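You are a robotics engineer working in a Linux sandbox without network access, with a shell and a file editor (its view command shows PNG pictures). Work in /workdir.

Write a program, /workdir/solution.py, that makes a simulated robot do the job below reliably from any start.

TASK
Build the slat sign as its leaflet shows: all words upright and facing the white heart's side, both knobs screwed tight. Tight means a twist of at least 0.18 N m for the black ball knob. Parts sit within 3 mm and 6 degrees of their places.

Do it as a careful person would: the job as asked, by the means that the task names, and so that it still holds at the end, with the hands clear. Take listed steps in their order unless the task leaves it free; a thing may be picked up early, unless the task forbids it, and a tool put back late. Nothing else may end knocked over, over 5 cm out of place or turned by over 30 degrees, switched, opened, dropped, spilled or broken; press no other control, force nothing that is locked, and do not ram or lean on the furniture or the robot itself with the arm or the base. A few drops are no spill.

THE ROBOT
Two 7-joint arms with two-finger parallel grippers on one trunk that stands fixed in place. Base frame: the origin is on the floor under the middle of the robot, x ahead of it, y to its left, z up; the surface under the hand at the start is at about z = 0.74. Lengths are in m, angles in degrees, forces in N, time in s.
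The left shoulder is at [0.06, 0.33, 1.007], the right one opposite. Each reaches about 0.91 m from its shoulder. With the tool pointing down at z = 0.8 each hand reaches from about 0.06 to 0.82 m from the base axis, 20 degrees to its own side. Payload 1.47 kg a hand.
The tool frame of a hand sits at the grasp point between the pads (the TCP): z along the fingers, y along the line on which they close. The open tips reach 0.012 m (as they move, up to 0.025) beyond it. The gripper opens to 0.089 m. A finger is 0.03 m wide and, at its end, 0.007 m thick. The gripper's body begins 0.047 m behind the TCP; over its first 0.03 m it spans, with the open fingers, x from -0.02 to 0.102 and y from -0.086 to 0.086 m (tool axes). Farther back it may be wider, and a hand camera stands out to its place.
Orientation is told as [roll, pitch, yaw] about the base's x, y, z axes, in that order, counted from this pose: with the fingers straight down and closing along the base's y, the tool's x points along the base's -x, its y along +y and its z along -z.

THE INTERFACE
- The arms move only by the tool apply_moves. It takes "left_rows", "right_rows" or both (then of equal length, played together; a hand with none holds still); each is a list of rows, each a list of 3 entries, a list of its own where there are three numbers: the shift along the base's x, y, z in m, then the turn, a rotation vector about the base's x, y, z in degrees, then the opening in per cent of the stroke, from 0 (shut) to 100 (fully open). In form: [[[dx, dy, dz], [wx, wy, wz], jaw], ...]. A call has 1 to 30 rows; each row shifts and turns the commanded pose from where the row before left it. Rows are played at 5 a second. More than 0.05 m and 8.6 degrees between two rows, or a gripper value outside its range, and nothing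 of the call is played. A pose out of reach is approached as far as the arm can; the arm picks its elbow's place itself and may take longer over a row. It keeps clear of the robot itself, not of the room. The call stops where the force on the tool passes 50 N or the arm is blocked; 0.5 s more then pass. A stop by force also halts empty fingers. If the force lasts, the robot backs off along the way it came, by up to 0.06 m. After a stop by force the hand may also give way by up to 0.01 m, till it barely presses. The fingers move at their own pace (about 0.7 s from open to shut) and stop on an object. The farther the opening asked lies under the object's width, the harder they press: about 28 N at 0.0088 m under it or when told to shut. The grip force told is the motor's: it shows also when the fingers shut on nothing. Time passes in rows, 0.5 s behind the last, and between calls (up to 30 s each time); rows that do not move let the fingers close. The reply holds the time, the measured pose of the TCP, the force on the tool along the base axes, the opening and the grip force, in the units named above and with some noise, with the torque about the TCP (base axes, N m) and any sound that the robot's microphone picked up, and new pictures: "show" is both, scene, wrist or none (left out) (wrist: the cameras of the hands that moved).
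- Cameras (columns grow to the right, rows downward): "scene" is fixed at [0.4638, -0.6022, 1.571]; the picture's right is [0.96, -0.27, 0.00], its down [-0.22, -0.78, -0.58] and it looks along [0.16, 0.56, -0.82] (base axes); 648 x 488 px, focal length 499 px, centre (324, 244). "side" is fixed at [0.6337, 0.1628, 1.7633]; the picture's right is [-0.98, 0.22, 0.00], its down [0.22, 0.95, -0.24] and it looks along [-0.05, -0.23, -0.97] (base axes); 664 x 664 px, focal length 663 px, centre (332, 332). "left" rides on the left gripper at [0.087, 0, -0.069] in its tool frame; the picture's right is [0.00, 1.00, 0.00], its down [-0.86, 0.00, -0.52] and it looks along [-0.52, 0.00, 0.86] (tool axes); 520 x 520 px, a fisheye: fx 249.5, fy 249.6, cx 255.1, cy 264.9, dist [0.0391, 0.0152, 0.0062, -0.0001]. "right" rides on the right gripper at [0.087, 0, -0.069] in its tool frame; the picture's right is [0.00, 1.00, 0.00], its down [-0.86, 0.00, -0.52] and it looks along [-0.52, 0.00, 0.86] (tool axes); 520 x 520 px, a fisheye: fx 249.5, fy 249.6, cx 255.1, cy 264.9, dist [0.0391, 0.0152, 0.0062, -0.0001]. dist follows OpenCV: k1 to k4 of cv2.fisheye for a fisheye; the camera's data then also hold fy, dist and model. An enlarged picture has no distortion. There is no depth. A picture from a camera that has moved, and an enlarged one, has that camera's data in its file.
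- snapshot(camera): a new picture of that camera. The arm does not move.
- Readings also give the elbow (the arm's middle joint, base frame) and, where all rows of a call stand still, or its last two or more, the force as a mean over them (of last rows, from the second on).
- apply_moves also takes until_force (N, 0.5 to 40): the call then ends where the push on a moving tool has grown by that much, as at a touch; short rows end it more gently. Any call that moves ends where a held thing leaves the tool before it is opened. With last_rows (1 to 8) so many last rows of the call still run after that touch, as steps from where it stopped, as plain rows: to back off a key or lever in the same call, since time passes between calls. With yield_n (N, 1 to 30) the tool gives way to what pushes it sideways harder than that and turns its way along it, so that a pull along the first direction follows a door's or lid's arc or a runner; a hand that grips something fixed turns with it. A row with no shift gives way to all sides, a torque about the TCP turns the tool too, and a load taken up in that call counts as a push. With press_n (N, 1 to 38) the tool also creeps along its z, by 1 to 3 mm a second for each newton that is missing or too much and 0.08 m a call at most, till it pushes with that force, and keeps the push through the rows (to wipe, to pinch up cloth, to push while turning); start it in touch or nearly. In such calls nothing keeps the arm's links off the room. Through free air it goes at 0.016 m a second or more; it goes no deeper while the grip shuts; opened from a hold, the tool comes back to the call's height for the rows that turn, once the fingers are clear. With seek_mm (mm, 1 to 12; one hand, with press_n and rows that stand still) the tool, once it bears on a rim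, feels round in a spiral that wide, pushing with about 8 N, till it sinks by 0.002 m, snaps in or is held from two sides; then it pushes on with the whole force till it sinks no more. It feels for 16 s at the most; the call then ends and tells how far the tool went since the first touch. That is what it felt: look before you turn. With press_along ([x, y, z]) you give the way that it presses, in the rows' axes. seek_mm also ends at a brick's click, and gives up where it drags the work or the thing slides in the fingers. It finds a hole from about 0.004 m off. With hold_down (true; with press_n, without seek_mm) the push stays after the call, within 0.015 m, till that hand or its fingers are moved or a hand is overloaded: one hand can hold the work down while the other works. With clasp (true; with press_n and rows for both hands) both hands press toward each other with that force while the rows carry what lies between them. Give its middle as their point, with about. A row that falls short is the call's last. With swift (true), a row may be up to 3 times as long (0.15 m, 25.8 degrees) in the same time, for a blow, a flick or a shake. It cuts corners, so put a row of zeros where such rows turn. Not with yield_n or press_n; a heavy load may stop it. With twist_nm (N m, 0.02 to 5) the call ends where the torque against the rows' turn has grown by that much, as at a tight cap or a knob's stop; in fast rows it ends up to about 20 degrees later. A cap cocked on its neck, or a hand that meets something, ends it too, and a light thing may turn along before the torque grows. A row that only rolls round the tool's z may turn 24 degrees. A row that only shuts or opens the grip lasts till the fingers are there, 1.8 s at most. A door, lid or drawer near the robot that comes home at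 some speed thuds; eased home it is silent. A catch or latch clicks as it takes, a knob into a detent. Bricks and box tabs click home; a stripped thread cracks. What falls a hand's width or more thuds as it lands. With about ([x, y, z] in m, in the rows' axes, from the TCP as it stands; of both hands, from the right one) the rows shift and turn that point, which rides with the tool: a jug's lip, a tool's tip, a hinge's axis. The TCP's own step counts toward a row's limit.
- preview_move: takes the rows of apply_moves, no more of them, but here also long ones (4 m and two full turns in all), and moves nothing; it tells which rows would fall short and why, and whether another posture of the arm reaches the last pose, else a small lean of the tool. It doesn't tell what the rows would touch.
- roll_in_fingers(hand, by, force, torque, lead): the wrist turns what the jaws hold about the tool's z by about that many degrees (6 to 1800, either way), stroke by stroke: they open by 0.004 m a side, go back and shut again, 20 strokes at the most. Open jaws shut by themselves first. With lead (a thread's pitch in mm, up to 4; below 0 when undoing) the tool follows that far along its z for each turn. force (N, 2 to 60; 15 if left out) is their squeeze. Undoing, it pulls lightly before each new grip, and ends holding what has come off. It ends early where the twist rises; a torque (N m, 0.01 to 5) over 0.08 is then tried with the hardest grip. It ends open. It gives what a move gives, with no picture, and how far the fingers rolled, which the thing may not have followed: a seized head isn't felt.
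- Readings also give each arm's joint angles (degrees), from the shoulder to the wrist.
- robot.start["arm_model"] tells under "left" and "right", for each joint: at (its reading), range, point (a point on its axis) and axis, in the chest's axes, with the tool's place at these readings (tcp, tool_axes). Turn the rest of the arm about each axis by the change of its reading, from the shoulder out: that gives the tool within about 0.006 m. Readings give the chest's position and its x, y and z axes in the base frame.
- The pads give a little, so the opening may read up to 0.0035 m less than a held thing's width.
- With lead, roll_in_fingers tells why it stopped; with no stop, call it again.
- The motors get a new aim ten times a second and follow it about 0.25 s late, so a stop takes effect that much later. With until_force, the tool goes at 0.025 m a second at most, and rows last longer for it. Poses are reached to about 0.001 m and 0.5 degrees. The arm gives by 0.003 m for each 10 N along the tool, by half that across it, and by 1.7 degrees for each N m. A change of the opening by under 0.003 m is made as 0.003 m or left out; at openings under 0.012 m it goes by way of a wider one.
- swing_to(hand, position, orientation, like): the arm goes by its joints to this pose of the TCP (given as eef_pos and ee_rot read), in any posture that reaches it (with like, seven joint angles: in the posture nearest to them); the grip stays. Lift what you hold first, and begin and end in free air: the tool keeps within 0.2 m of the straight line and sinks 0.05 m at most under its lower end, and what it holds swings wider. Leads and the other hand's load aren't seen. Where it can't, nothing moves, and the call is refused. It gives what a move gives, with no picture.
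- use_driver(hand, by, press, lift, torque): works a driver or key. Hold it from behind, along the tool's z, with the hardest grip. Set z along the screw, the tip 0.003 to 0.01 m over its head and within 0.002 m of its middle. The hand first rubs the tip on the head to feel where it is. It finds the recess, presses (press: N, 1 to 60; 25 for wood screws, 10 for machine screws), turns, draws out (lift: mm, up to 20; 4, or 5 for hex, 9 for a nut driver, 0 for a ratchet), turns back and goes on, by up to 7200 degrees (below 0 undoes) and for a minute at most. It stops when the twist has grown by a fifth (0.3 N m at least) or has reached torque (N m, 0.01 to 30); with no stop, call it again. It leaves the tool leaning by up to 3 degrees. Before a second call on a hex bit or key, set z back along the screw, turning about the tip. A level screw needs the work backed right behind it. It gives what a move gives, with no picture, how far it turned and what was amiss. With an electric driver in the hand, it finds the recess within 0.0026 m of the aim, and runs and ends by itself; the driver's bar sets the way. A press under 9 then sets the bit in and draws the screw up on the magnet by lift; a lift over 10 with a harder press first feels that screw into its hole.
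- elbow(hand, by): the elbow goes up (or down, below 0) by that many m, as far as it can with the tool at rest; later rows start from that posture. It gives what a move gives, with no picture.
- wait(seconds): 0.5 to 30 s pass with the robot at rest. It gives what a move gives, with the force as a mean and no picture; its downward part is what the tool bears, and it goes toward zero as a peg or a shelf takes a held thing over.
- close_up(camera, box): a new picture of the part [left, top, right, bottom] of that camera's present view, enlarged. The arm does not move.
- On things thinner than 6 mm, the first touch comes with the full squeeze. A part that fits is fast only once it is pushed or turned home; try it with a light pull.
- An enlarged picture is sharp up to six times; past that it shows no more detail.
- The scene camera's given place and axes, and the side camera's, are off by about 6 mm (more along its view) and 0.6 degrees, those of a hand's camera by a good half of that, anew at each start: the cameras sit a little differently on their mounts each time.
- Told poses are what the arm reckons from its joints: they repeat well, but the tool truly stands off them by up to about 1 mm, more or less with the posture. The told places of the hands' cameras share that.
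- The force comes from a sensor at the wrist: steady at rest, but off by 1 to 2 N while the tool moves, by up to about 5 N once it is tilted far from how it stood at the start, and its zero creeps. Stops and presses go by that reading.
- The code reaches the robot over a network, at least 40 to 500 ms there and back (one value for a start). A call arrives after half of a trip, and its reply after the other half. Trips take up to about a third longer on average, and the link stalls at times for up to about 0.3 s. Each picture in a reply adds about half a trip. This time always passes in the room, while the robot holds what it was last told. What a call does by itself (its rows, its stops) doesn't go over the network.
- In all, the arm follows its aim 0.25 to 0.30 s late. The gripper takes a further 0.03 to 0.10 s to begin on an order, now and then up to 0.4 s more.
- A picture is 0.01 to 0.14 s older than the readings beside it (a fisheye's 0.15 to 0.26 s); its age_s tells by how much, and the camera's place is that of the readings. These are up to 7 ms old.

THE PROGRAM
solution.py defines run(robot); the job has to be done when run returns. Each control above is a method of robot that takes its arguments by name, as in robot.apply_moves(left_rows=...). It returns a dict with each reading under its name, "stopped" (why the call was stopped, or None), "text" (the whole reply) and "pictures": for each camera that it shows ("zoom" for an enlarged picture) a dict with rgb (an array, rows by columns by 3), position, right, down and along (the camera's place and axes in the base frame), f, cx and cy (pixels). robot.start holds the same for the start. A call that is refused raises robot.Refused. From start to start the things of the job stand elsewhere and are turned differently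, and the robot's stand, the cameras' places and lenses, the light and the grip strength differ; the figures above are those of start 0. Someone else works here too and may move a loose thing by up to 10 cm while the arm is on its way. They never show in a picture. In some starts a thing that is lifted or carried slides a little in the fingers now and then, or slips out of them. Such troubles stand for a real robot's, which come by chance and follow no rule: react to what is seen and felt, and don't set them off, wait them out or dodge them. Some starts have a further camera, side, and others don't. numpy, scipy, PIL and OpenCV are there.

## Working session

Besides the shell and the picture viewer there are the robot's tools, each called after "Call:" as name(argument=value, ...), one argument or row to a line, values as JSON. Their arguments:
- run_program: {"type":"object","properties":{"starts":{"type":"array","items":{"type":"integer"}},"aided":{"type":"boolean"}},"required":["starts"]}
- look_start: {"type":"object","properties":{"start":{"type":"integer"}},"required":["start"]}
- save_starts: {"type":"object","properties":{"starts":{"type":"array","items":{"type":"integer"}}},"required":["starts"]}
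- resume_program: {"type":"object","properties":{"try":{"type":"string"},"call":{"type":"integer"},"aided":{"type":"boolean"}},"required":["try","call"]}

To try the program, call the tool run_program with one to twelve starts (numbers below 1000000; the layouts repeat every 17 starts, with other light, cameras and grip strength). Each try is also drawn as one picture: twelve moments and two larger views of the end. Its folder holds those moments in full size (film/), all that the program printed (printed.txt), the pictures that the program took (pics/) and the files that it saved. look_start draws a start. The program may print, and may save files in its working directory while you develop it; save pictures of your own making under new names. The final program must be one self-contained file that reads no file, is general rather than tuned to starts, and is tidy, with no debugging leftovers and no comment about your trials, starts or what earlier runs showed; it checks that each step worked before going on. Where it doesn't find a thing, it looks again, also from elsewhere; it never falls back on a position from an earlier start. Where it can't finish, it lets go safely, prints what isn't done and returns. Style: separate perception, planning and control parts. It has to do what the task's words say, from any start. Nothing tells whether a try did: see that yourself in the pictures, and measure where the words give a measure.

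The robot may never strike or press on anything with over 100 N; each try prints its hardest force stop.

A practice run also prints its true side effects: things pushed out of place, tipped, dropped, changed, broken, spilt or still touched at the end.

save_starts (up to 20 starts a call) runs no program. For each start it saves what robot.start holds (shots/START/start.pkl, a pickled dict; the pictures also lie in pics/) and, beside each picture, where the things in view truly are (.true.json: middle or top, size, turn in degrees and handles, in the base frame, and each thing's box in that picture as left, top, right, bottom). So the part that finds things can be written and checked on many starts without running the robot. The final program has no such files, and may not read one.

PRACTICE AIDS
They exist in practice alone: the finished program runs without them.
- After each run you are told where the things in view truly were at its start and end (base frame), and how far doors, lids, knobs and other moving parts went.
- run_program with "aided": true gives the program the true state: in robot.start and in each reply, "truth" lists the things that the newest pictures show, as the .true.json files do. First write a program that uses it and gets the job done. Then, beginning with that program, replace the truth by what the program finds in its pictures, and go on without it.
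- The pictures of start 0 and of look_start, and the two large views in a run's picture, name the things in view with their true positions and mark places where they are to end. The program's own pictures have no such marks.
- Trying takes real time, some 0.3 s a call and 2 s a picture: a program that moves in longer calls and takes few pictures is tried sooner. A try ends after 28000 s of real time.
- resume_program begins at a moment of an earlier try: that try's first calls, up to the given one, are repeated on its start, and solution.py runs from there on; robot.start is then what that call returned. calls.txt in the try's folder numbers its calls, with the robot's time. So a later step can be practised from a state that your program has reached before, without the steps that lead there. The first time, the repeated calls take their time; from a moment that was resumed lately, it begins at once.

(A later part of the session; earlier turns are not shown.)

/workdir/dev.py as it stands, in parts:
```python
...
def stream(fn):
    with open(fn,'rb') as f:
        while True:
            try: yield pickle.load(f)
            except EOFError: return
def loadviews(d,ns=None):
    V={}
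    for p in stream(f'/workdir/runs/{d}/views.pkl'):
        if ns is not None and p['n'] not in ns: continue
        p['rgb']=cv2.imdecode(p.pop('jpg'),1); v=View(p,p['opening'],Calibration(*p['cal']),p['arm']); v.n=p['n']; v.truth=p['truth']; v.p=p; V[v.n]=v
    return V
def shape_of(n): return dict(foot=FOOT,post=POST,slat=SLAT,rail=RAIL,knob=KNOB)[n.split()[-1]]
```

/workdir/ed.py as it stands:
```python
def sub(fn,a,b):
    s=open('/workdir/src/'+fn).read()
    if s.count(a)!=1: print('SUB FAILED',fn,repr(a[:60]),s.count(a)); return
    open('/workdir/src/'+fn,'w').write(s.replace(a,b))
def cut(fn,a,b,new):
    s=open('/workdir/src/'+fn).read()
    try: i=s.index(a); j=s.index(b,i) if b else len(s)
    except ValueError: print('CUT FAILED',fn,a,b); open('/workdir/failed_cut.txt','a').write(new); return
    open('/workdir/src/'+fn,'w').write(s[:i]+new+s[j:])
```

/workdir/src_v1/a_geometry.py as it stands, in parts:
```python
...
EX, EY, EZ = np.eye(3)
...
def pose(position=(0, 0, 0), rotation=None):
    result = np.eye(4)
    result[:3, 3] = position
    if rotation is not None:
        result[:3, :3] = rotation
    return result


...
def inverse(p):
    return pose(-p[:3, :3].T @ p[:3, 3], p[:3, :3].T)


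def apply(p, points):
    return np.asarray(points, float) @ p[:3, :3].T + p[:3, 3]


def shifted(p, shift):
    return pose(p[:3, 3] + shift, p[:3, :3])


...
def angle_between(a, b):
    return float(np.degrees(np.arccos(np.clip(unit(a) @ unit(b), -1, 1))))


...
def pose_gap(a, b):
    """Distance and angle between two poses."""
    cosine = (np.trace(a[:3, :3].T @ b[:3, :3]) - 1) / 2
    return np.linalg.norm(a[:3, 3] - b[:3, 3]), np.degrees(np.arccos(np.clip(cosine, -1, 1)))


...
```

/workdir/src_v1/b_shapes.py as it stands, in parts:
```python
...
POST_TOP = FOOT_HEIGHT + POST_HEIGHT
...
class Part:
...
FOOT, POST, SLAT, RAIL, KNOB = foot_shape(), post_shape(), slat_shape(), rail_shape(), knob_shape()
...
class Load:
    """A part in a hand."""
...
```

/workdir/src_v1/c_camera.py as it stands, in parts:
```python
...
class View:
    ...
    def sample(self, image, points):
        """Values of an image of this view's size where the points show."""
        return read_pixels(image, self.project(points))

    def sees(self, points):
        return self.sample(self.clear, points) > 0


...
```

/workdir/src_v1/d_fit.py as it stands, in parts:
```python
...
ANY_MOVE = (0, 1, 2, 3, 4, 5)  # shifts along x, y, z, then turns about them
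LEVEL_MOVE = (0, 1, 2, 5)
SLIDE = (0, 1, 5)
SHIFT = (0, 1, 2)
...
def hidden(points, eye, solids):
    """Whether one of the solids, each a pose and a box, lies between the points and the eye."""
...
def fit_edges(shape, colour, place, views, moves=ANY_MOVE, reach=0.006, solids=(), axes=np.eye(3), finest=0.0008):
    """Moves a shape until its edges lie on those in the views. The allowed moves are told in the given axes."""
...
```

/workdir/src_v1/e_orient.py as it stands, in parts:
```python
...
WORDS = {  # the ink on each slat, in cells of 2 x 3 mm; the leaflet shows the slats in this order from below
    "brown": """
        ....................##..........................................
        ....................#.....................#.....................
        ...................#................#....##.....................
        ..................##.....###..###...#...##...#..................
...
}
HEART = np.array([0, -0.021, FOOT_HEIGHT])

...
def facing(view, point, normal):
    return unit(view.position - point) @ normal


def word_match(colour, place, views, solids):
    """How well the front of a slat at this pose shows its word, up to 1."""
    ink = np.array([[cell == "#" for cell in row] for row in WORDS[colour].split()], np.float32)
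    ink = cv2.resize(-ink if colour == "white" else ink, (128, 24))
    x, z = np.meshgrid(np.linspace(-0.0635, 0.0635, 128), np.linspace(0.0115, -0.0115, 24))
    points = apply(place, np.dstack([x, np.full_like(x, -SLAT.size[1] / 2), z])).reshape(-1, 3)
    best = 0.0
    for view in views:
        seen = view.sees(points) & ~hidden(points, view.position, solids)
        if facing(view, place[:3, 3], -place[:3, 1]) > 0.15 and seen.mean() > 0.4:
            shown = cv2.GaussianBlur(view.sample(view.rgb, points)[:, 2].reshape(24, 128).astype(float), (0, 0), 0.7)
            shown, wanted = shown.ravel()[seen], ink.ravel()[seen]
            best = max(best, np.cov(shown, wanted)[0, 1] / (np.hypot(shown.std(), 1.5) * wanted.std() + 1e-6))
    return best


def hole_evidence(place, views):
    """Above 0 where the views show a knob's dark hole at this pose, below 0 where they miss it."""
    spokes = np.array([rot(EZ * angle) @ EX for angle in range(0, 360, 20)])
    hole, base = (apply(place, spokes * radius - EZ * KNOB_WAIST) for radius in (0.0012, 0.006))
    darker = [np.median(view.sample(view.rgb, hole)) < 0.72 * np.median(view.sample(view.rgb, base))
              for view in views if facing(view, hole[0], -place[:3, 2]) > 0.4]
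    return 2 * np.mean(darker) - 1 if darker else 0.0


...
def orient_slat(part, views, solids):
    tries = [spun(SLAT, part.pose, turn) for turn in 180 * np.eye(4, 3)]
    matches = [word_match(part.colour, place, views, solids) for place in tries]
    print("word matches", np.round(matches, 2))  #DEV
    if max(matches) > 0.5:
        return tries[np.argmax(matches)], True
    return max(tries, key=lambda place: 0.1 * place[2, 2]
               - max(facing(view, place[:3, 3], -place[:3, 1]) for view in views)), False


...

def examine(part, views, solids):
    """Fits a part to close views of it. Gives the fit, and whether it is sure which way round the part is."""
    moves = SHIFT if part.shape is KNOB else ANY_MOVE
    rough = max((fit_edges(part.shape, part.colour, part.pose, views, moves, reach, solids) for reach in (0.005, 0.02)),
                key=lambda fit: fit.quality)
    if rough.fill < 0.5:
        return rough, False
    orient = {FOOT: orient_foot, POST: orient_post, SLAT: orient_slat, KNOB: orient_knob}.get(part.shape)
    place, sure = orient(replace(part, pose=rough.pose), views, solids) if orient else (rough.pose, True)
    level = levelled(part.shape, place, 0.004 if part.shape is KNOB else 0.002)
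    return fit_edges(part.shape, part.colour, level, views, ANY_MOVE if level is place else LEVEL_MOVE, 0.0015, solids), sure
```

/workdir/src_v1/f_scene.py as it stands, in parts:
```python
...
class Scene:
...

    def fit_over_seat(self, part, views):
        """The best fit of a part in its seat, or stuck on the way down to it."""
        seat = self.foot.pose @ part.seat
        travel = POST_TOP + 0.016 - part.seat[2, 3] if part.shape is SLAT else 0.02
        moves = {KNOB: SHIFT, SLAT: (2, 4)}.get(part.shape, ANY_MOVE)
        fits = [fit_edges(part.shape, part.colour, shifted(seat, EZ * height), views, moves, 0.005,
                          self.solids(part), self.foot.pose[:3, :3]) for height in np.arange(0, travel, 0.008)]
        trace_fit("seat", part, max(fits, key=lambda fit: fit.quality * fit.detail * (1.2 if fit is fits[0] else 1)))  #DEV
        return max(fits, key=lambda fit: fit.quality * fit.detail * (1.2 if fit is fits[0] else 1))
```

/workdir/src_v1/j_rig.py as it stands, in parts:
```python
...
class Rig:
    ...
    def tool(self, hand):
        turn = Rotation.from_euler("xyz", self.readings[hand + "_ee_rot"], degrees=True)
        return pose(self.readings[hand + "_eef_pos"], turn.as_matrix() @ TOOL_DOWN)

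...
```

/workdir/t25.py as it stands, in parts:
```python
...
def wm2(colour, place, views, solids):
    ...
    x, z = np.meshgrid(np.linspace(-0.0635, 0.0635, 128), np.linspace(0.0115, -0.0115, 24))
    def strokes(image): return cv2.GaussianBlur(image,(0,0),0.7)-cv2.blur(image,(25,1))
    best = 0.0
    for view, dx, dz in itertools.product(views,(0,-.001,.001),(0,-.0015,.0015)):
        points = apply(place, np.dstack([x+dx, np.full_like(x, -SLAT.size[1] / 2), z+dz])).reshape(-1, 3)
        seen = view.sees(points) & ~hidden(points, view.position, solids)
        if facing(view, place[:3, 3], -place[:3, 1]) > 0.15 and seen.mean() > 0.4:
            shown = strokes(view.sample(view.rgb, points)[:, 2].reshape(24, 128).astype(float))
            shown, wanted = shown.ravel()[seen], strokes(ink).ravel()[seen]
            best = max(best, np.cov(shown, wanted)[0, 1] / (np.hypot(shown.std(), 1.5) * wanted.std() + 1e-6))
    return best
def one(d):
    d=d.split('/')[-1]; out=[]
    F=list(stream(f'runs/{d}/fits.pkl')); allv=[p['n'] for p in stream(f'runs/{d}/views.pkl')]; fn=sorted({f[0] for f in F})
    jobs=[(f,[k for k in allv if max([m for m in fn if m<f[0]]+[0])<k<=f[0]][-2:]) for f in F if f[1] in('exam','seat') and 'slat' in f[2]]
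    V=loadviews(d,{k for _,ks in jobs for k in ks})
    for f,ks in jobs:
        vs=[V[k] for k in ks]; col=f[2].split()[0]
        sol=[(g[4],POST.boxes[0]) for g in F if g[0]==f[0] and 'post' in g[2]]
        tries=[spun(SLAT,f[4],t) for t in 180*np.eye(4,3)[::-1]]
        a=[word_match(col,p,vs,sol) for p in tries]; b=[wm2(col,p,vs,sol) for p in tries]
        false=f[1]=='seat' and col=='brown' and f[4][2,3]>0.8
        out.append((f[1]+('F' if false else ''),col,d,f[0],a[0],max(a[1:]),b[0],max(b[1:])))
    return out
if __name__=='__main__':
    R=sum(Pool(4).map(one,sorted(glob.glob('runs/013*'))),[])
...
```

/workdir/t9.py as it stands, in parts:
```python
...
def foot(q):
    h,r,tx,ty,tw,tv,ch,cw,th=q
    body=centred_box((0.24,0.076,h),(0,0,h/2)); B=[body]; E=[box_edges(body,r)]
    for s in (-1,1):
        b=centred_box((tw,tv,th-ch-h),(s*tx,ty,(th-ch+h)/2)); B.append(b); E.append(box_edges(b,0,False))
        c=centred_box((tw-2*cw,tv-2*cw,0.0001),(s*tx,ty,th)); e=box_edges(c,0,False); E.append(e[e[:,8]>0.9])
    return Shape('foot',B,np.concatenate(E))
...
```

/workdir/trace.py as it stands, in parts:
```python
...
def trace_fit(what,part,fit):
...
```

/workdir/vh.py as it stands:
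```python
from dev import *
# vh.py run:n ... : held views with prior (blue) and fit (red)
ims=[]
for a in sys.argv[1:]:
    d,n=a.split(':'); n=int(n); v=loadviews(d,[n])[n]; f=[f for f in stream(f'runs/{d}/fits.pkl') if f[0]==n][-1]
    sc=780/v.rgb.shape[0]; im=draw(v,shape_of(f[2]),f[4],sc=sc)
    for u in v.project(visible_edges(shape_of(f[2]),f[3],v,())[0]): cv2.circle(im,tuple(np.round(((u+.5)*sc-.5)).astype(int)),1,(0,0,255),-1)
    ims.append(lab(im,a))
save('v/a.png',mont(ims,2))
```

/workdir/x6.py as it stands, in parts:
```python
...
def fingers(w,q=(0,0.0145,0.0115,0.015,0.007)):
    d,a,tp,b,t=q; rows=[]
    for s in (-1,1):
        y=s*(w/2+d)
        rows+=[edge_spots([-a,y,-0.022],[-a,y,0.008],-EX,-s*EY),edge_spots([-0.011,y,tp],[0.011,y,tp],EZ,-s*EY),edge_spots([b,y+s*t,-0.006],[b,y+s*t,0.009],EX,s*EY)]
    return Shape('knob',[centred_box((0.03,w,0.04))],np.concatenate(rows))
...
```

View /workdir/v/a.png

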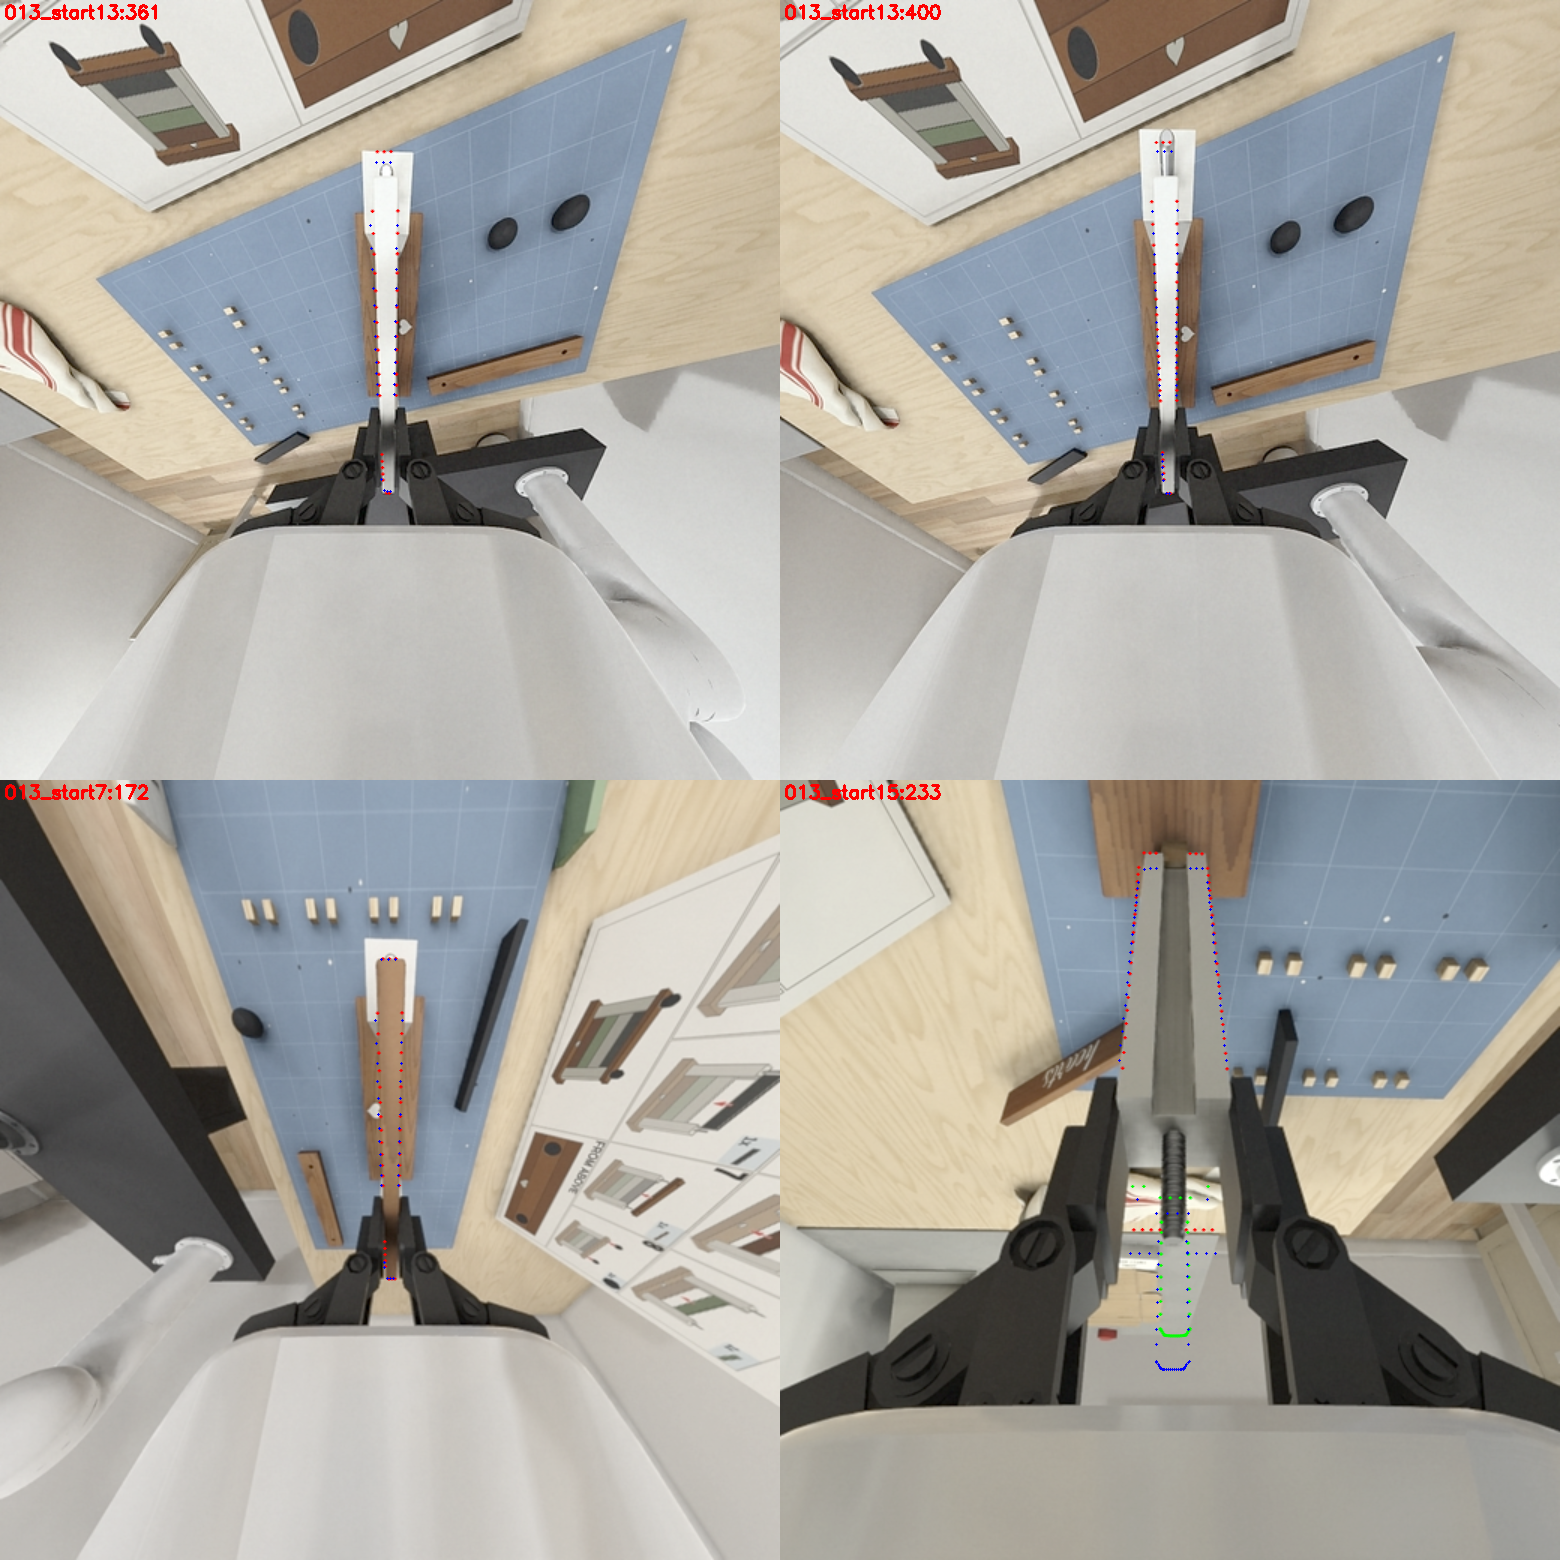

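```bash
cd /workdir && cp -r src src_v2 && cat > e1.py <<'EOF'
from ed import *
cut('e_orient.py','def word_match(','def hole_evidence(','''def strokes(image):
    """A picture of a word without its shading."""
    return (cv2.GaussianBlur(image, (0, 0), 0.7) - cv2.blur(image, (25, 1))).ravel()


def word_match(colour, place, views, solids):
    """How well the front of a slat at about this pose shows its word, up to 1."""
    ink = np.array([[cell == "#" for cell in row] for row in WORDS[colour].split()], float)
    ink = strokes(cv2.resize(-ink if colour == "white" else ink, (128, 24)))
    x, z = np.meshgrid(np.linspace(-0.0635, 0.0635, 128), np.linspace(0.0115, -0.0115, 24))
    front = np.dstack([x, np.full_like(x, -SLAT.size[1] / 2), z]).reshape(-1, 3)
    fronting = [view for view in views if facing(view, place[:3, 3], -place[:3, 1]) > 0.15]
    best = 0.0
    for view, along, up in itertools.product(fronting, np.linspace(-0.003, 0.003, 7), (-0.0015, 0, 0.0015)):
        points = apply(place, front + (along, 0, up))
        seen = view.sees(points) & ~hidden(points, view.position, solids)
        if seen.mean() > 0.4:
            shown = strokes(view.sample(view.rgb, points)[:, 2].reshape(x.shape).astype(float))[seen]
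            best = max(best, np.cov(shown, ink[seen])[0, 1] / (np.hypot(shown.std(), 1.5) * ink[seen].std() + 1e-6))
    return best


''')
sub('e_orient.py','''HEART = np''','''LEGIBLE = 0.5  # the least match of a word that is believed
HEART = np''')
sub('e_orient.py','if max(matches) > 0.5:','if max(matches) > LEGIBLE:')
cut('f_scene.py','    def fit_over_seat(','','''    def fit_over_seat(self, part, views):
        """The best fit of a part in its seat, or stuck on the way down to it."""
        seat, solids = self.foot.pose @ part.seat, self.solids(part)
        travel = POST_TOP + 0.016 - part.seat[2, 3] if part.shape is SLAT else 0.02
        moves = {KNOB: SHIFT, SLAT: (2, 4)}.get(part.shape, ANY_MOVE)
        fits = [fit_edges(part.shape, part.colour, shifted(seat, EZ * height), views, moves, 0.005,
                          solids, self.foot.pose[:3, :3]) for height in np.arange(0, travel, 0.008)]

        def merit(fit):
            legible = part.shape is SLAT and word_match(part.colour, fit.pose, views, solids) > LEGIBLE
            return fit.quality * fit.detail * (1.2 if fit is fits[0] else 1) + legible

        trace_fit("seat", part, max(fits, key=merit))  #DEV
        return max(fits, key=merit)


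''')
cut('e_orient.py','def examine(','def examine(','''def fit_load(load, view, margin):
    """Fits a part in the fingers. That it has slid is believed if so many more edge spots speak for it."""
    shape, place, axes = load.part.shape, view.tool @ load.pose, view.tool[:3, :3]
    moves = {KNOB: SHIFT, POST: ANY_MOVE}.get(shape, BETWEEN_PADS)
    starts = [(0, (1,), 0.001), (0, SHIFT, 0.002), (0, moves, 0.002)]
    starts += [(drop, moves, 0.004) for drop in np.arange(-0.005, 0.03, 0.005)]
    fits = [fit_edges(shape, load.part.colour, shifted(place, -EZ * drop), [view], free, reach, (), axes, 0.0005)
            for drop, free, reach in starts]
    print("      evidence", [f.evidence for f in fits])  #DEV
    return max(fits, key=lambda fit: fit.evidence + margin * (fit is fits[0]) - 2 * pose_gap(fit.pose, place)[1])


''')
sub('d_fit.py','SLIDE = (0','BETWEEN_PADS = (0, 1, 2, 4, 5)\nSLIDE = (0')
EOF
python3 e1.py; cat > t26.py <<'EOF'
from dev import *
import io,contextlib
from multiprocessing import Pool
def one(d):
    d=d.split('/')[-1]; out=[]
    F=[f for f in stream(f'runs/{d}/fits.pkl') if f[1]=='held']
    V=loadviews(d,{f[0] for f in F})
    for f in F:
        v=V[f[0]]; sh=shape_of(f[2]); col={'post':'white','knob':'black','rail':'brown','foot':'brown'}.get(sh.kind,f[2].split()[0])
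        part=Part(f[2],sh,col); load=Load('left',part,inverse(v.tool)@f[3],0)
        key=f[2] if sh is SLAT else sh.kind
        def err(P):
            c=apply(P,(sh.corners.min(0)+sh.corners.max(0))/2); T=[t for t in v.truth if key in t['name']]
            if not T: return np.full(4,np.nan)
            t=min(T,key=lambda t:np.linalg.norm(t['centre']-c)); e=(c-t['centre']+(0,0,.001))*1000
            return np.r_[e@v.tool[:3,:3],angle_between(P[:3,2],EZ)-t['tilt']]
        s=io.StringIO()
        with contextlib.redirect_stdout(s): fit=fit_load(load,v,0)
        out.append((d,f[0],f[2],err(f[3]),err(f[4]),err(fit.pose),fit.quality,s.getvalue().strip()))
    return out
if __name__=='__main__':
    R=sum(Pool(2).map(one,sorted(glob.glob('runs/'+sys.argv[1]))),[])
    for k in('slat','post','rail','knob','foot'):
        r=[x for x in R if k in x[2]]
        print(k,len(r))
        for i,w in ((3,'prior'),(4,'old'),(5,'new')): print('  ',w,np.nanpercentile(np.abs([x[i] for x in r]),[50,90],axis=0).round(1).tolist())
        for x in r:
            if np.abs(x[5][:3]).max()>2.5 or (k!='knob' and abs(x[5][3])>2) or x[6]<0.6: print('    ',x[0][9:],x[1],x[2],x[3].round(1),x[4].round(1),x[5].round(1),round(x[6],2),x[7].replace('.0',''))
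EOF
time python3 t26.py '013*'
```

```text
slat 54
   prior [[0.4, 0.4, 0.8, 0.1], [1.2, 1.1, 2.8, 0.9]]
   old [[0.4, 0.6, 0.9, 0.6], [1.5, 1.1, 2.2, 1.6]]
   new [[0.4, 0.5, 0.8, 0.3], [1.4, 1.1, 3.1, 1.4]]
     11 153 brown slat [ 0.3 -0.3 -1.4  0.1] [ 0.4  0.6 -1.1  0.4] [1.8 0.6 0.7 2.2] 0.82 evidence [17, 13, 16, 15, 10, 23, 11, 11, 15, 7]
     13 233 brown slat [-0.1  0.   0.1  0.1] [-0.1  0.6  0.5  1. ] [0.4 0.5 3.6 1. ] 0.78 evidence [-2, 20, 24, 35, 35, 36, 29, 27, 12, 10]
     13 361 white slat [ 0.  -1.4 -3.1 -2.9] [ 4.2 -0.6 -1.9  0.9] [-1.2 -0.4  3.2 -1.8] 0.85 evidence [8, 18, 24, 23, 22, 22, 29, 20, 18, 18]
     13 400 white slat [ 4.8 -0.4 -2.7 -0.4] [ 7.5 -0.2 -2.6  0.2] [ 7.5 -0.1 -2.6  0.1] 0.8 evidence [14, 18, 26, 16, 18, 23, 23, 24, 18, 16]
     15 342 brown slat [ 0.3 -0.4 -0.8  0.1] [ 1.  -0.4  1.2  2.6] [ 1.  -0.1  0.9  2.2] 0.84 evidence [2, 8, 24, 26, 24, 26, 16, 12, 32, 30]
     16 175 brown slat [ 0.4 -0.7 -0.8  0.1] [ 0.4 -0.5  0.6  1.3] [ 0.4 -0.1 -3.   1.9] 0.86 evidence [7, 9, 21, 41, 43, 21, 31, 26, 18, 20]
     3 171 brown slat [ 0.7  0.5 -5.  -1. ] [ 0.3  1.1 -3.9 -0.3] [ 0.4  1.1 -3.1 -1. ] 0.73 evidence [5, 20, 16, 17, 16, 18, 17, 16, 11, 8]
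     3 297 white slat [ 0.5  0.3 -1.6  0.1] [-0.4  0.9 -1.3  0.1] [-0.1  0.9 -3.6  1.6] 0.81 evidence [16, 18, 20, 38, 20, 29, 29, 26, 21, 27]
     4 218 brown slat [ 1.1  0.3 -0.4 -0.9] [ 1.1  0.8 -3.7  1. ] [ 1.4  0.6 10.3  1. ] 0.77 evidence [10, 8, 32, 31, 31, 32, 30, 34, 32, 16]
     5 274 black slat [-0.3  0.3  0.2  0.1] [-0.2  0.6  0.1  0.3] [-0.3  0.4 -3.2  0.6] 0.83 evidence [37, 37, 32, 39, 32, 32, 21, 19, 13, 18]
     7 172 brown slat [-1.3 -0.9  0.6  0.1] [ 1.3 -0.3  4.5  4. ] [ 1.7 -0.4  9.7  1. ] 0.78 evidence [12, 10, 21, 23, 21, 26, 24, 21, 19, 13]
post 29
   prior [[0.5, 0.3, 0.5, 0.2], [1.1, 0.9, 3.2, 1.1]]
   old [[0.5, 0.7, 0.7, 0.3], [1.0, 1.2, 1.8, 0.7]]
   new [[0.5, 0.6, 0.7, 0.3], [1.0, 1.1, 1.4, 0.6]]
     7 63 first post [ 0.3 -0.1  1.   0.2] [0.9 0.1 0.7 0.5] [0.9 0.1 0.7 0.5] 0.54 evidence [17, 52, 67, 63, 67, 65, 67, -16, -28, -37]
rail 13
   prior [[0.4, 0.4, 0.6, 0.1], [1.2, 0.6, 4.6, 0.2]]
   old [[0.4, 0.4, 0.8, 0.6], [1.3, 0.9, 1.3, 1.6]]
   new [[0.4, 0.4, 0.6, 0.2], [1.3, 0.9, 1.4, 0.5]]
     6 332 rail [-97.5   0.2  -0.3   0.2] [-97.6   0.4   2.    1.7] [-97.9   0.7  -0.1   0.2] 0.36 evidence [-14, -10, -21, -8, -10, -18, -11, -24, -31, -34]
knob 31
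   prior [[0.5, 0.4, 0.6, 0.2], [1.0, 0.8, 1.7, 2.0]]
   old [[0.5, 0.5, 0.5, 0.2], [1.3, 1.0, 1.1, 2.0]]
   new [[0.5, 0.5, 0.5, 0.2], [1.3, 1.0, 1.1, 2.0]]
     8 435 first knob [ 0.6 -0.1  1.7  4.9] [-0.2  0.3  1.   4.9] [-0.2  0.3  1.   4.9] 0.54 evidence [-15, 4, 4, 4, 4, -19, -7, -26, -24, -12]
foot 3
   prior [[0.4, 0.9, 0.3, 0.2], [0.6, 1.4, 0.6, 0.2]]
   old [[0.2, 1.3, 0.1, 0.2], [0.8, 2.1, 0.4, 0.5]]
   new [[0.3, 1.3, 0.1, 0.2], [0.8, 1.9, 0.5, 0.5]]
real	0m10.523s
user	0m19.813s
sys	0m0.284s
```

```bash
cd /workdir && sed -i 's/sc=780/sc=520/; s/mont(ims,2)/mont(ims,3)/' vh.py && grep -h "held.*knob" runs/013*/out.txt | sed -E 's/.*ch/ch/; s/\|.*//' | tr '\n' ';'; python3 vh.py 013_start7:63 013_start8:435 013_start9:110
```

```text
ch 0.4mm 0.0deg o0.77 d0.69 f1.00 ;ch 0.6mm 0.0deg o0.76 d0.70 f1.00 ;ch 5.5mm 0.0deg o0.79 d0.60 f1.00 ;ch 1.8mm 0.0deg o0.79 d0.66 f0.99 ;ch 1.8mm 0.0deg o0.68 d0.60 f1.00 ;ch 1.3mm 0.0deg o0.76 d0.64 f1.00 ;ch 0.9mm 0.0deg o0.77 d0.69 f1.00 ;ch 1.3mm 0.0deg o0.76 d0.62 f1.00 ;ch 1.5mm 0.0deg o0.85 d0.68 f1.00 ;ch 1.5mm 0.0deg o0.76 d0.64 f1.00 ;ch 0.6mm 0.0deg o0.82 d0.70 f1.00 ;ch 1.3mm 0.0deg o0.71 d0.62 f1.00 ;ch 1.8mm 0.0deg o0.74 d0.66 f1.00 ;ch 1.1mm 0.0deg o0.88 d0.70 f1.00 ;ch 0.6mm 0.0deg o0.79 d0.67 f1.00 ;ch 0.7mm 0.0deg o0.77 d0.67 f1.00 ;ch 0.4mm 0.0deg o0.83 d0.78 f0.99 ;ch 1.8mm 0.0deg o0.79 d0.66 f0.98 ;ch 1.6mm 0.0deg o0.76 d0.68 f1.00 ;ch 4.1mm 0.0deg o0.68 d0.60 f1.00 ;ch 1.3mm 0.0deg o0.74 d0.66 f1.00 ;ch 1.1mm 0.0deg o0.76 d0.65 f1.00 ;ch 1.3mm 0.0deg o0.76 d0.64 f1.00 ;ch 0.7mm 0.0deg o0.77 d0.68 f1.00 ;ch 0.5mm 0.0deg o0.79 d0.65 f1.00 ;ch 1.9mm 0.0deg o0.82 d0.62 f1.00 ;ch 1.1mm 0.0deg o0.54 d0.45 f1.00 ;ch 1.2mm 0.0deg o0.85 d0.71 f1.00 ;ch 0.5mm 0.0deg o0.71 d0.63 f1.00 ;ch 0.9mm 0.0deg o0.76 d0.66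 f1.00 ;ch 0.8mm 0.0deg o0.78 d0.65 f0.99 ;
```

View /workdir/v/a.png

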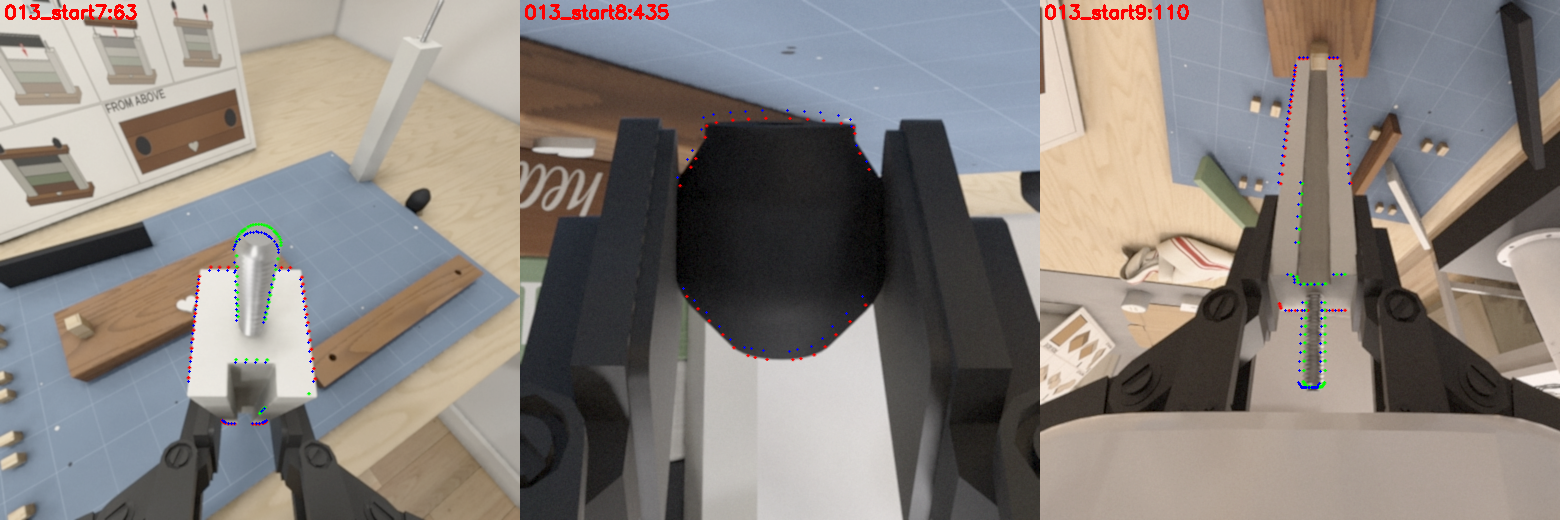

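```bash
cd /workdir && cat > e1.py <<'EOF'
from ed import *
cut('e_orient.py','def fit_load(','def examine(','''def fit_load(load, view, margin):
    """Fits a part in the fingers. That it has slid is believed if so many more edge spots speak for it."""
    shape, place, axes = load.part.shape, view.tool @ load.pose, view.tool[:3, :3]
    moves = {KNOB: SHIFT, POST: ANY_MOVE}.get(shape, BETWEEN_PADS)
    if shape is SLAT:  # seen from its edge, only its short ends tell where it is
        ends = shape.edges[np.abs(shape.edges[:, 0]) > 0.084]
        shape = replace(shape, edges=np.r_[shape.edges, ends, ends])
    starts = [(0, [move for move in moves if move not in fixed], 0.002) for fixed in ((0, 2, 4), (4,), ())]
    starts += [(drop, moves, 0.004) for drop in np.arange(-0.005, 0.03, 0.005)]
    fits = [fit_edges(shape, load.part.colour, shifted(place, -EZ * drop), [view], free, reach, (), axes, FINEST)
            for drop, free, reach in starts]
    print("      evidence", [f.evidence for f in fits])  #DEV

    def merit(fit):
        distance, angle = pose_gap(fit.pose, place)
        return fit.evidence + margin * (fit is fits[0]) - KD * distance - KA * angle

    return max(fits, key=merit)


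''')
EOF
python3 e1.py; sed -i 's/^def one/FINEST,KD,KA=map(float,sys.argv[2:5])\ndef one/; s/fit.quality,s.get/fit.detail,s.get/; s/x\[6\]<0.6/x[6]<0.62/' t26.py; python3 t26.py '013*' 0.0008 700 3;  python3 t26.py '013*' 0.0012 700 3 | grep -v 'prior\|old'
```

```text
multiprocessing.pool.RemoteTraceback: 
"""
Traceback (most recent call last):
  File "/workdir/t26.py", line 19, in one
    with contextlib.redirect_stdout(s): fit=fit_load(load,v,0)
                                            ~~~~~~~~^^^^^^^^^^
  File "/workdir/src/e_orient.py", line 140, in fit_load
    fits = [fit_edges(shape, load.part.colour, shifted(place, -EZ * drop), [view], free, reach, (), axes, FINEST)
                                                                                                          ^^^^^^
NameError: name 'FINEST' is not defined
"""

The above exception was the direct cause of the following exception:

Traceback (most recent call last):
  File "/workdir/t26.py", line 23, in <module>
    R=sum(Pool(2).map(one,sorted(glob.glob('runs/'+sys.argv[1]))),[])
          ~~~~~~~~~~~^^^^^^^^^^^^^^^^^^^^^^^^^^^^^^^^^^^^^^^^^^^^
NameError: name 'FINEST' is not defined
multiprocessing.pool.RemoteTraceback: 
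"""
Traceback (most recent call last):
  File "/workdir/t26.py", line 19, in one
    with contextlib.redirect_stdout(s): fit=fit_load(load,v,0)
                                            ~~~~~~~~^^^^^^^^^^
  File "/workdir/src/e_orient.py", line 140, in fit_load
    fits = [fit_edges(shape, load.part.colour, shifted(place, -EZ * drop), [view], free, reach, (), axes, FINEST)
                                                                                                          ^^^^^^
NameError: name 'FINEST' is not defined
"""

The above exception was the direct cause of the following exception:

Traceback (most recent call last):
  File "/workdir/t26.py", line 23, in <module>
    R=sum(Pool(2).map(one,sorted(glob.glob('runs/'+sys.argv[1]))),[])
          ~~~~~~~~~~~^^^^^^^^^^^^^^^^^^^^^^^^^^^^^^^^^^^^^^^^^^^^
NameError: name 'FINEST' is not defined
```

```bash
cd /workdir && sed -i 's/^FINEST,KD,KA=/import dev; dev.FINEST,dev.KD,dev.KA=/' t26.py; python3 t26.py '013*' 0.0008 700 3 2>&1 | tail -40;  python3 t26.py '013*' 0.0012 700 3 2>&1 | grep -v 'prior\|old' | tail -30
```

```text
slat 54
   prior [[0.4, 0.4, 0.8, 0.1], [1.2, 1.1, 2.8, 0.9]]
   old [[0.4, 0.6, 0.9, 0.6], [1.5, 1.1, 2.2, 1.6]]
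   new [[0.3, 0.5, 1.0, 0.3], [1.4, 1.1, 3.1, 1.9]]
     11 153 brown slat [ 0.3 -0.3 -1.4  0.1] [ 0.4  0.6 -1.1  0.4] [1.8 0.5 0.6 2.2] 0.68 evidence [21, 21, 16, 22, 17, 30, 23, 17, 19, 18]
     11 282 white slat [ 0.3 -0.5 -1.4  0.1] [-0.6 -0.3 -2.1  1. ] [ 3.3 -0.4 -3.2  0.1] 0.84 evidence [18, 34, 34, 28, 34, 34, 31, 31, 30, 12]
     13 233 brown slat [-0.1  0.   0.1  0.1] [-0.1  0.6  0.5  1. ] [ 0.3  0.6 -2.5  1.1] 0.91 evidence [-42, 31, 97, 97, 97, 80, 71, 67, 72, 72]
     13 361 white slat [ 0.  -1.4 -3.1 -2.9] [ 4.2 -0.6 -1.9  0.9] [ 1.4 -0.1 -5.4 -2.9] 0.66 evidence [1, 24, 30, 27, 28, 30, 29, 24, 31, 24]
     15 342 brown slat [ 0.3 -0.4 -0.8  0.1] [ 1.  -0.4  1.2  2.6] [ 1.  -0.1  0.8  2.2] 0.77 evidence [-4, 24, 34, 36, 36, 38, 14, 16, 7, 9]
     16 175 brown slat [ 0.4 -0.7 -0.8  0.1] [ 0.4 -0.5  0.6  1.3] [ 0.4 -0.1 -3.2  2. ] 0.86 evidence [23, 37, 37, 103, 103, 33, 68, 70, 68, 66]
     3 171 brown slat [ 0.7  0.5 -5.  -1. ] [ 0.3  1.1 -3.9 -0.3] [ 0.4  1.1 -3.1 -1. ] 0.78 evidence [7, 30, 28, 25, 28, 30, 27, 28, 18, 17]
     3 224 green slat [ 4.3  0.8 -3.8 -0.8] [4.  1.5 0.1 2.7] [ 1.7  1.5 -0.4 -0.7] 0.61 evidence [5, 18, 16, 19, 20, 20, 19, -1, -7, -8]
     3 297 white slat [ 0.5  0.3 -1.6  0.1] [-0.4  0.9 -1.3  0.1] [-0.1  0.9 -4.3  2. ] 0.74 evidence [30, 28, 32, 96, 32, 73, 79, 75, 63, 37]
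     4 218 brown slat [ 1.1  0.3 -0.4 -0.9] [ 1.1  0.8 -3.7  1. ] [ 1.1  0.9 -4.   1.2] 0.8 evidence [18, 20, 93, 73, 92, 79, 81, 81, 86, 62]
     7 172 brown slat [-1.3 -0.9  0.6  0.1] [ 1.3 -0.3  4.5  4. ] [ 0.5 -0.3  3.3  2.8] 0.65 evidence [18, 20, 29, 32, 31, 31, 28, 26, 15, 9]
post 29
   prior [[0.5, 0.3, 0.5, 0.2], [1.1, 0.9, 3.2, 1.1]]
   old [[0.5, 0.7, 0.7, 0.3], [1.0, 1.2, 1.8, 0.7]]
   new [[0.5, 0.6, 0.6, 0.3], [1.0, 1.1, 1.7, 0.7]]
     10 95 first post [-2.   0.  -3.1 -0.8] [-2.5  0.4  1.4  0.6] [-2.5  0.4  1.4  0.6] 0.69 evidence [2, 50, 82, 34, 82, 82, 33, 23, -13, 57]
     13 191 second post [ 0.4 -0.3 -4.9 -1.9] [-0.1  0.6 -4.7 -0.9] [-0.1  0.6 -4.7 -0.9] 0.71 evidence [36, 43, 73, 54, 73, 75, 41, 40, 23, 23]
     4 109 first post [-0.9 -0.1  0.7  0.1] [-0.6  0.5  0.8  0.7] [-0.6  0.4  0.8  0.7] 0.61 evidence [17, 53, 65, 69, 65, -17, -7, -7, -24, -23]
rail 13
   prior [[0.4, 0.4, 0.6, 0.1], [1.2, 0.6, 4.6, 0.2]]
   old [[0.4, 0.4, 0.8, 0.6], [1.3, 0.9, 1.3, 1.6]]
   new [[0.3, 0.4, 0.6, 0.2], [1.4, 0.9, 1.5, 0.5]]
     6 332 rail [-97.5   0.2  -0.3   0.2] [-97.6   0.4   2.    1.7] [-97.5   0.8  -0.3   0.2] 0.37 evidence [-12, -14, -23, -13, -12, -10, -11, -20, -34, -32]
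knob 31
   prior [[0.5, 0.4, 0.6, 0.2], [1.0, 0.8, 1.7, 2.0]]
   old [[0.5, 0.5, 0.5, 0.2], [1.3, 1.0, 1.1, 2.0]]
   new [[0.5, 0.5, 0.6, 0.2], [1.4, 1.0, 1.1, 2.0]]
     13 762 first knob [ 0.5 -0.6 -0.9  0.1] [ 1.2 -0.  -2.4  0.1] [ 0.5 -0.1 -0.9  0.1] 0.46 evidence [16, 15, 15, 15, 15, 15, -10, -27, -21, -24]
     8 435 first knob [ 0.6 -0.1  1.7  4.9] [-0.2  0.3  1.   4.9] [-0.2  0.3  1.   4.9] 0.57 evidence [-13, 18, 18, 18, 18, -14, -15, -24, -24, -6]
foot 3
   prior [[0.4, 0.9, 0.3, 0.2], [0.6, 1.4, 0.6, 0.2]]
   old [[0.2, 1.3, 0.1, 0.2], [0.8, 2.1, 0.4, 0.5]]
   new [[0.4, 1.3, 0.1, 0.2], [0.8, 2.0, 0.5, 0.5]]
slat 54
   new [[0.3, 0.5, 1.0, 0.3], [1.4, 1.1, 3.1, 1.9]]
     11 153 brown slat [ 0.3 -0.3 -1.4  0.1] [ 0.4  0.6 -1.1  0.4] [1.8 0.5 0.7 2.3] 0.67 evidence [21, 21, 17, 22, 17, 30, 16, 21, 19, 18]
     11 282 white slat [ 0.3 -0.5 -1.4  0.1] [-0.6 -0.3 -2.1  1. ] [ 3.3 -0.4 -3.2  0.1] 0.84 evidence [18, 34, 34, 28, 34, 34, 31, 31, 29, 10]
     13 361 white slat [ 0.  -1.4 -3.1 -2.9] [ 4.2 -0.6 -1.9  0.9] [ 1.4 -0.1 -5.4 -2.9] 0.66 evidence [1, 24, 29, 25, 30, 28, 27, 22, 31, 24]
     13 400 white slat [ 4.8 -0.4 -2.7 -0.4] [ 7.5 -0.2 -2.6  0.2] [ 7.6 -0.4 -2.2  0.4] 0.73 evidence [13, 24, 32, 28, 27, 29, 25, 28, 24, 22]
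     15 342 brown slat [ 0.3 -0.4 -0.8  0.1] [ 1.  -0.4  1.2  2.6] [ 1.  -0.1  0.9  2.3] 0.8 evidence [16, 26, 38, 36, 38, 38, 14, 16, 13, 14]
     16 175 brown slat [ 0.4 -0.7 -0.8  0.1] [ 0.4 -0.5  0.6  1.3] [ 0.4 -0.1 -3.1  1.9] 0.91 evidence [37, 35, 33, 105, 105, 39, 78, 78, 78, 66]
     3 171 brown slat [ 0.7  0.5 -5.  -1. ] [ 0.3  1.1 -3.9 -0.3] [ 0.4  1.1 -3.1 -1. ] 0.78 evidence [7, 30, 28, 25, 28, 30, 29, 31, 18, 21]
     3 224 green slat [ 4.3  0.8 -3.8 -0.8] [4.  1.5 0.1 2.7] [ 1.6  1.5 -0.3 -0.7] 0.61 evidence [5, 18, 16, 19, 20, 20, 19, -1, -7, -6]
     3 297 white slat [ 0.5  0.3 -1.6  0.1] [-0.4  0.9 -1.3  0.1] [-0.1  0.9 -4.3  2.1] 0.83 evidence [18, 28, 32, 102, 32, 79, 81, 74, 75, 57]
     4 218 brown slat [ 1.1  0.3 -0.4 -0.9] [ 1.1  0.8 -3.7  1. ] [ 1.1  0.9 -3.8  1.1] 0.84 evidence [58, 26, 95, 95, 96, 79, 79, 82, 82, 64]
     7 172 brown slat [-1.3 -0.9  0.6  0.1] [ 1.3 -0.3  4.5  4. ] [ 0.7 -0.3  3.5  3. ] 0.65 evidence [20, 20, 29, 34, 29, 31, 28, 26, 15, 9]
post 29
   new [[0.5, 0.6, 0.5, 0.3], [1.1, 1.1, 1.5, 0.6]]
     10 95 first post [-2.   0.  -3.1 -0.8] [-2.5  0.4  1.4  0.6] [-2.6  0.4  1.5  0.7] 0.8 evidence [18, 84, 96, 36, 96, 96, 59, 55, 9, 64]
rail 13
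   new [[0.3, 0.4, 0.6, 0.2], [1.4, 0.9, 1.5, 0.5]]
     6 332 rail [-97.5   0.2  -0.3   0.2] [-97.6   0.4   2.    1.7] [-97.5   0.8  -0.3   0.2] 0.37 evidence [-12, -16, -21, -17, -12, -12, -11, -28, -27, -34]
knob 31
   new [[0.5, 0.5, 0.6, 0.2], [1.4, 1.0, 1.2, 2.0]]
     13 762 first knob [ 0.5 -0.6 -0.9  0.1] [ 1.2 -0.  -2.4  0.1] [ 1.5  0.  -2.8  0.1] 0.77 evidence [18, 21, 21, 23, 21, 21, -12, -18, -21, -20]
foot 3
   new [[0.5, 1.3, 0.4, 0.2], [0.8, 2.0, 0.5, 0.2]]
```

```bash
cd /workdir && cat > e1.py <<'EOF'
from ed import *
cut('e_orient.py','    if shape is SLAT:  # seen from','    starts = [(0, [move','')
sub('e_orient.py','return fit.evidence + margin','return fit.detail + margin')
EOF
python3 e1.py; for a in "0.0008 10 0.04" "0.0008 5 0.02"; do python3 t26.py '013*' $a 2>&1 | grep -v 'prior\|old' | sed 's/evidence.*//' | tail -30; done
```

```text
slat 54
   new [[0.3, 0.5, 0.9, 0.2], [1.2, 1.1, 2.9, 0.9]]
     11 153 brown slat [ 0.3 -0.3 -1.4  0.1] [ 0.4  0.6 -1.1  0.4] [ 0.3  0.6 -1.4  0.1] 0.53 
     13 361 white slat [ 0.  -1.4 -3.1 -2.9] [ 4.2 -0.6 -1.9  0.9] [-1.2 -0.4  3.2 -1.7] 0.67 
     15 342 brown slat [ 0.3 -0.4 -0.8  0.1] [ 1.  -0.4  1.2  2.6] [ 1.  -0.1  0.7  2.1] 0.73 
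     16 175 brown slat [ 0.4 -0.7 -0.8  0.1] [ 0.4 -0.5  0.6  1.3] [ 0.4 -0.1 -3.   1.9] 0.78 
     3 171 brown slat [ 0.7  0.5 -5.  -1. ] [ 0.3  1.1 -3.9 -0.3] [ 0.4  1.2 -3.1 -1. ] 0.73 
     3 224 green slat [ 4.3  0.8 -3.8 -0.8] [4.  1.5 0.1 2.7] [ 0.4  1.8  8.4 -0.2] 0.67 
     4 218 brown slat [ 1.1  0.3 -0.4 -0.9] [ 1.1  0.8 -3.7  1. ] [ 1.1  0.8 -3.3  0.7] 0.7 
     7 172 brown slat [-1.3 -0.9  0.6  0.1] [ 1.3 -0.3  4.5  4. ] [ 2.2 -0.4 10.5  0.1] 0.68 
     8 208 brown slat [-1.2  0.1 -2.9  0.2] [-1.3  0.5 -0.6  0.3] [-1.2  0.6 -2.9  0.2] 0.71 
post 29
   new [[0.5, 0.6, 0.6, 0.3], [1.0, 1.1, 1.5, 0.7]]
     10 95 first post [-2.   0.  -3.1 -0.8] [-2.5  0.4  1.4  0.6] [-2.5  0.4  1.4  0.6] 0.69 
     13 191 second post [ 0.4 -0.3 -4.9 -1.9] [-0.1  0.6 -4.7 -0.9] [-0.1  0.6 -4.7 -0.9] 0.71 
     4 109 first post [-0.9 -0.1  0.7  0.1] [-0.6  0.5  0.8  0.7] [-0.6  0.4  0.8  0.7] 0.61 
rail 13
   new [[0.4, 0.4, 0.8, 0.2], [1.4, 0.9, 1.5, 0.5]]
     6 332 rail [-97.5   0.2  -0.3   0.2] [-97.6   0.4   2.    1.7] [-97.8   0.7  -0.    0.2] 0.37 
knob 31
   new [[0.5, 0.5, 0.6, 0.2], [1.4, 1.0, 1.1, 2.0]]
     13 762 first knob [ 0.5 -0.6 -0.9  0.1] [ 1.2 -0.  -2.4  0.1] [ 1.4 -0.  -2.6  0.1] 0.68 
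     8 435 first knob [ 0.6 -0.1  1.7  4.9] [-0.2  0.3  1.   4.9] [-0.2  0.3  1.   4.9] 0.57 
foot 3
   new [[0.3, 1.3, 0.3, 0.2], [0.8, 2.0, 0.5, 0.2]]
slat 54
   new [[0.4, 0.5, 1.0, 0.3], [1.2, 1.1, 2.7, 1.2]]
     11 153 brown slat [ 0.3 -0.3 -1.4  0.1] [ 0.4  0.6 -1.1  0.4] [1.7 0.5 0.6 2.2] 0.59 
     13 361 white slat [ 0.  -1.4 -3.1 -2.9] [ 4.2 -0.6 -1.9  0.9] [ 4.3 -0.4 -1.8  1. ] 0.73 
     15 342 brown slat [ 0.3 -0.4 -0.8  0.1] [ 1.  -0.4  1.2  2.6] [ 1.  -0.1  1.1  2.4] 0.74 
     16 175 brown slat [ 0.4 -0.7 -0.8  0.1] [ 0.4 -0.5  0.6  1.3] [ 0.4 -0.1 -3.   1.9] 0.78 
     3 171 brown slat [ 0.7  0.5 -5.  -1. ] [ 0.3  1.1 -3.9 -0.3] [ 0.4  1.2 -3.1 -1. ] 0.73 
     3 224 green slat [ 4.3  0.8 -3.8 -0.8] [4.  1.5 0.1 2.7] [ 0.4  1.8  8.4 -0.2] 0.67 
     4 218 brown slat [ 1.1  0.3 -0.4 -0.9] [ 1.1  0.8 -3.7  1. ] [ 1.1  0.8 -3.3  0.7] 0.7 
     7 172 brown slat [-1.3 -0.9  0.6  0.1] [ 1.3 -0.3  4.5  4. ] [ 2.1 -0.4 10.3  0.3] 0.68 
     8 208 brown slat [-1.2  0.1 -2.9  0.2] [-1.3  0.5 -0.6  0.3] [-1.2  0.6 -2.9  0.2] 0.71 
post 29
   new [[0.5, 0.6, 0.6, 0.3], [0.9, 1.1, 1.7, 0.7]]
     10 95 first post [-2.   0.  -3.1 -0.8] [-2.5  0.4  1.4  0.6] [-2.5  0.4  1.4  0.6] 0.69 
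     13 191 second post [ 0.4 -0.3 -4.9 -1.9] [-0.1  0.6 -4.7 -0.9] [-0.1  0.6 -4.7 -0.9] 0.71 
     4 109 first post [-0.9 -0.1  0.7  0.1] [-0.6  0.5  0.8  0.7] [-0.6  0.5  0.8  0.8] 0.61 
rail 13
   new [[0.4, 0.4, 0.6, 0.4], [1.4, 0.9, 1.3, 0.5]]
     6 332 rail [-97.5   0.2  -0.3   0.2] [-97.6   0.4   2.    1.7] [-97.8   0.7  -0.    0.2] 0.37 
knob 31
   new [[0.5, 0.5, 0.6, 0.2], [1.4, 1.0, 1.1, 2.0]]
     13 762 first knob [ 0.5 -0.6 -0.9  0.1] [ 1.2 -0.  -2.4  0.1] [ 1.4 -0.  -2.6  0.1] 0.68 
     8 435 first knob [ 0.6 -0.1  1.7  4.9] [-0.2  0.3  1.   4.9] [-0.2  0.3  1.   4.9] 0.57 
foot 3
   new [[0.3, 1.3, 0.3, 0.2], [0.8, 2.0, 0.5, 0.2]]
```

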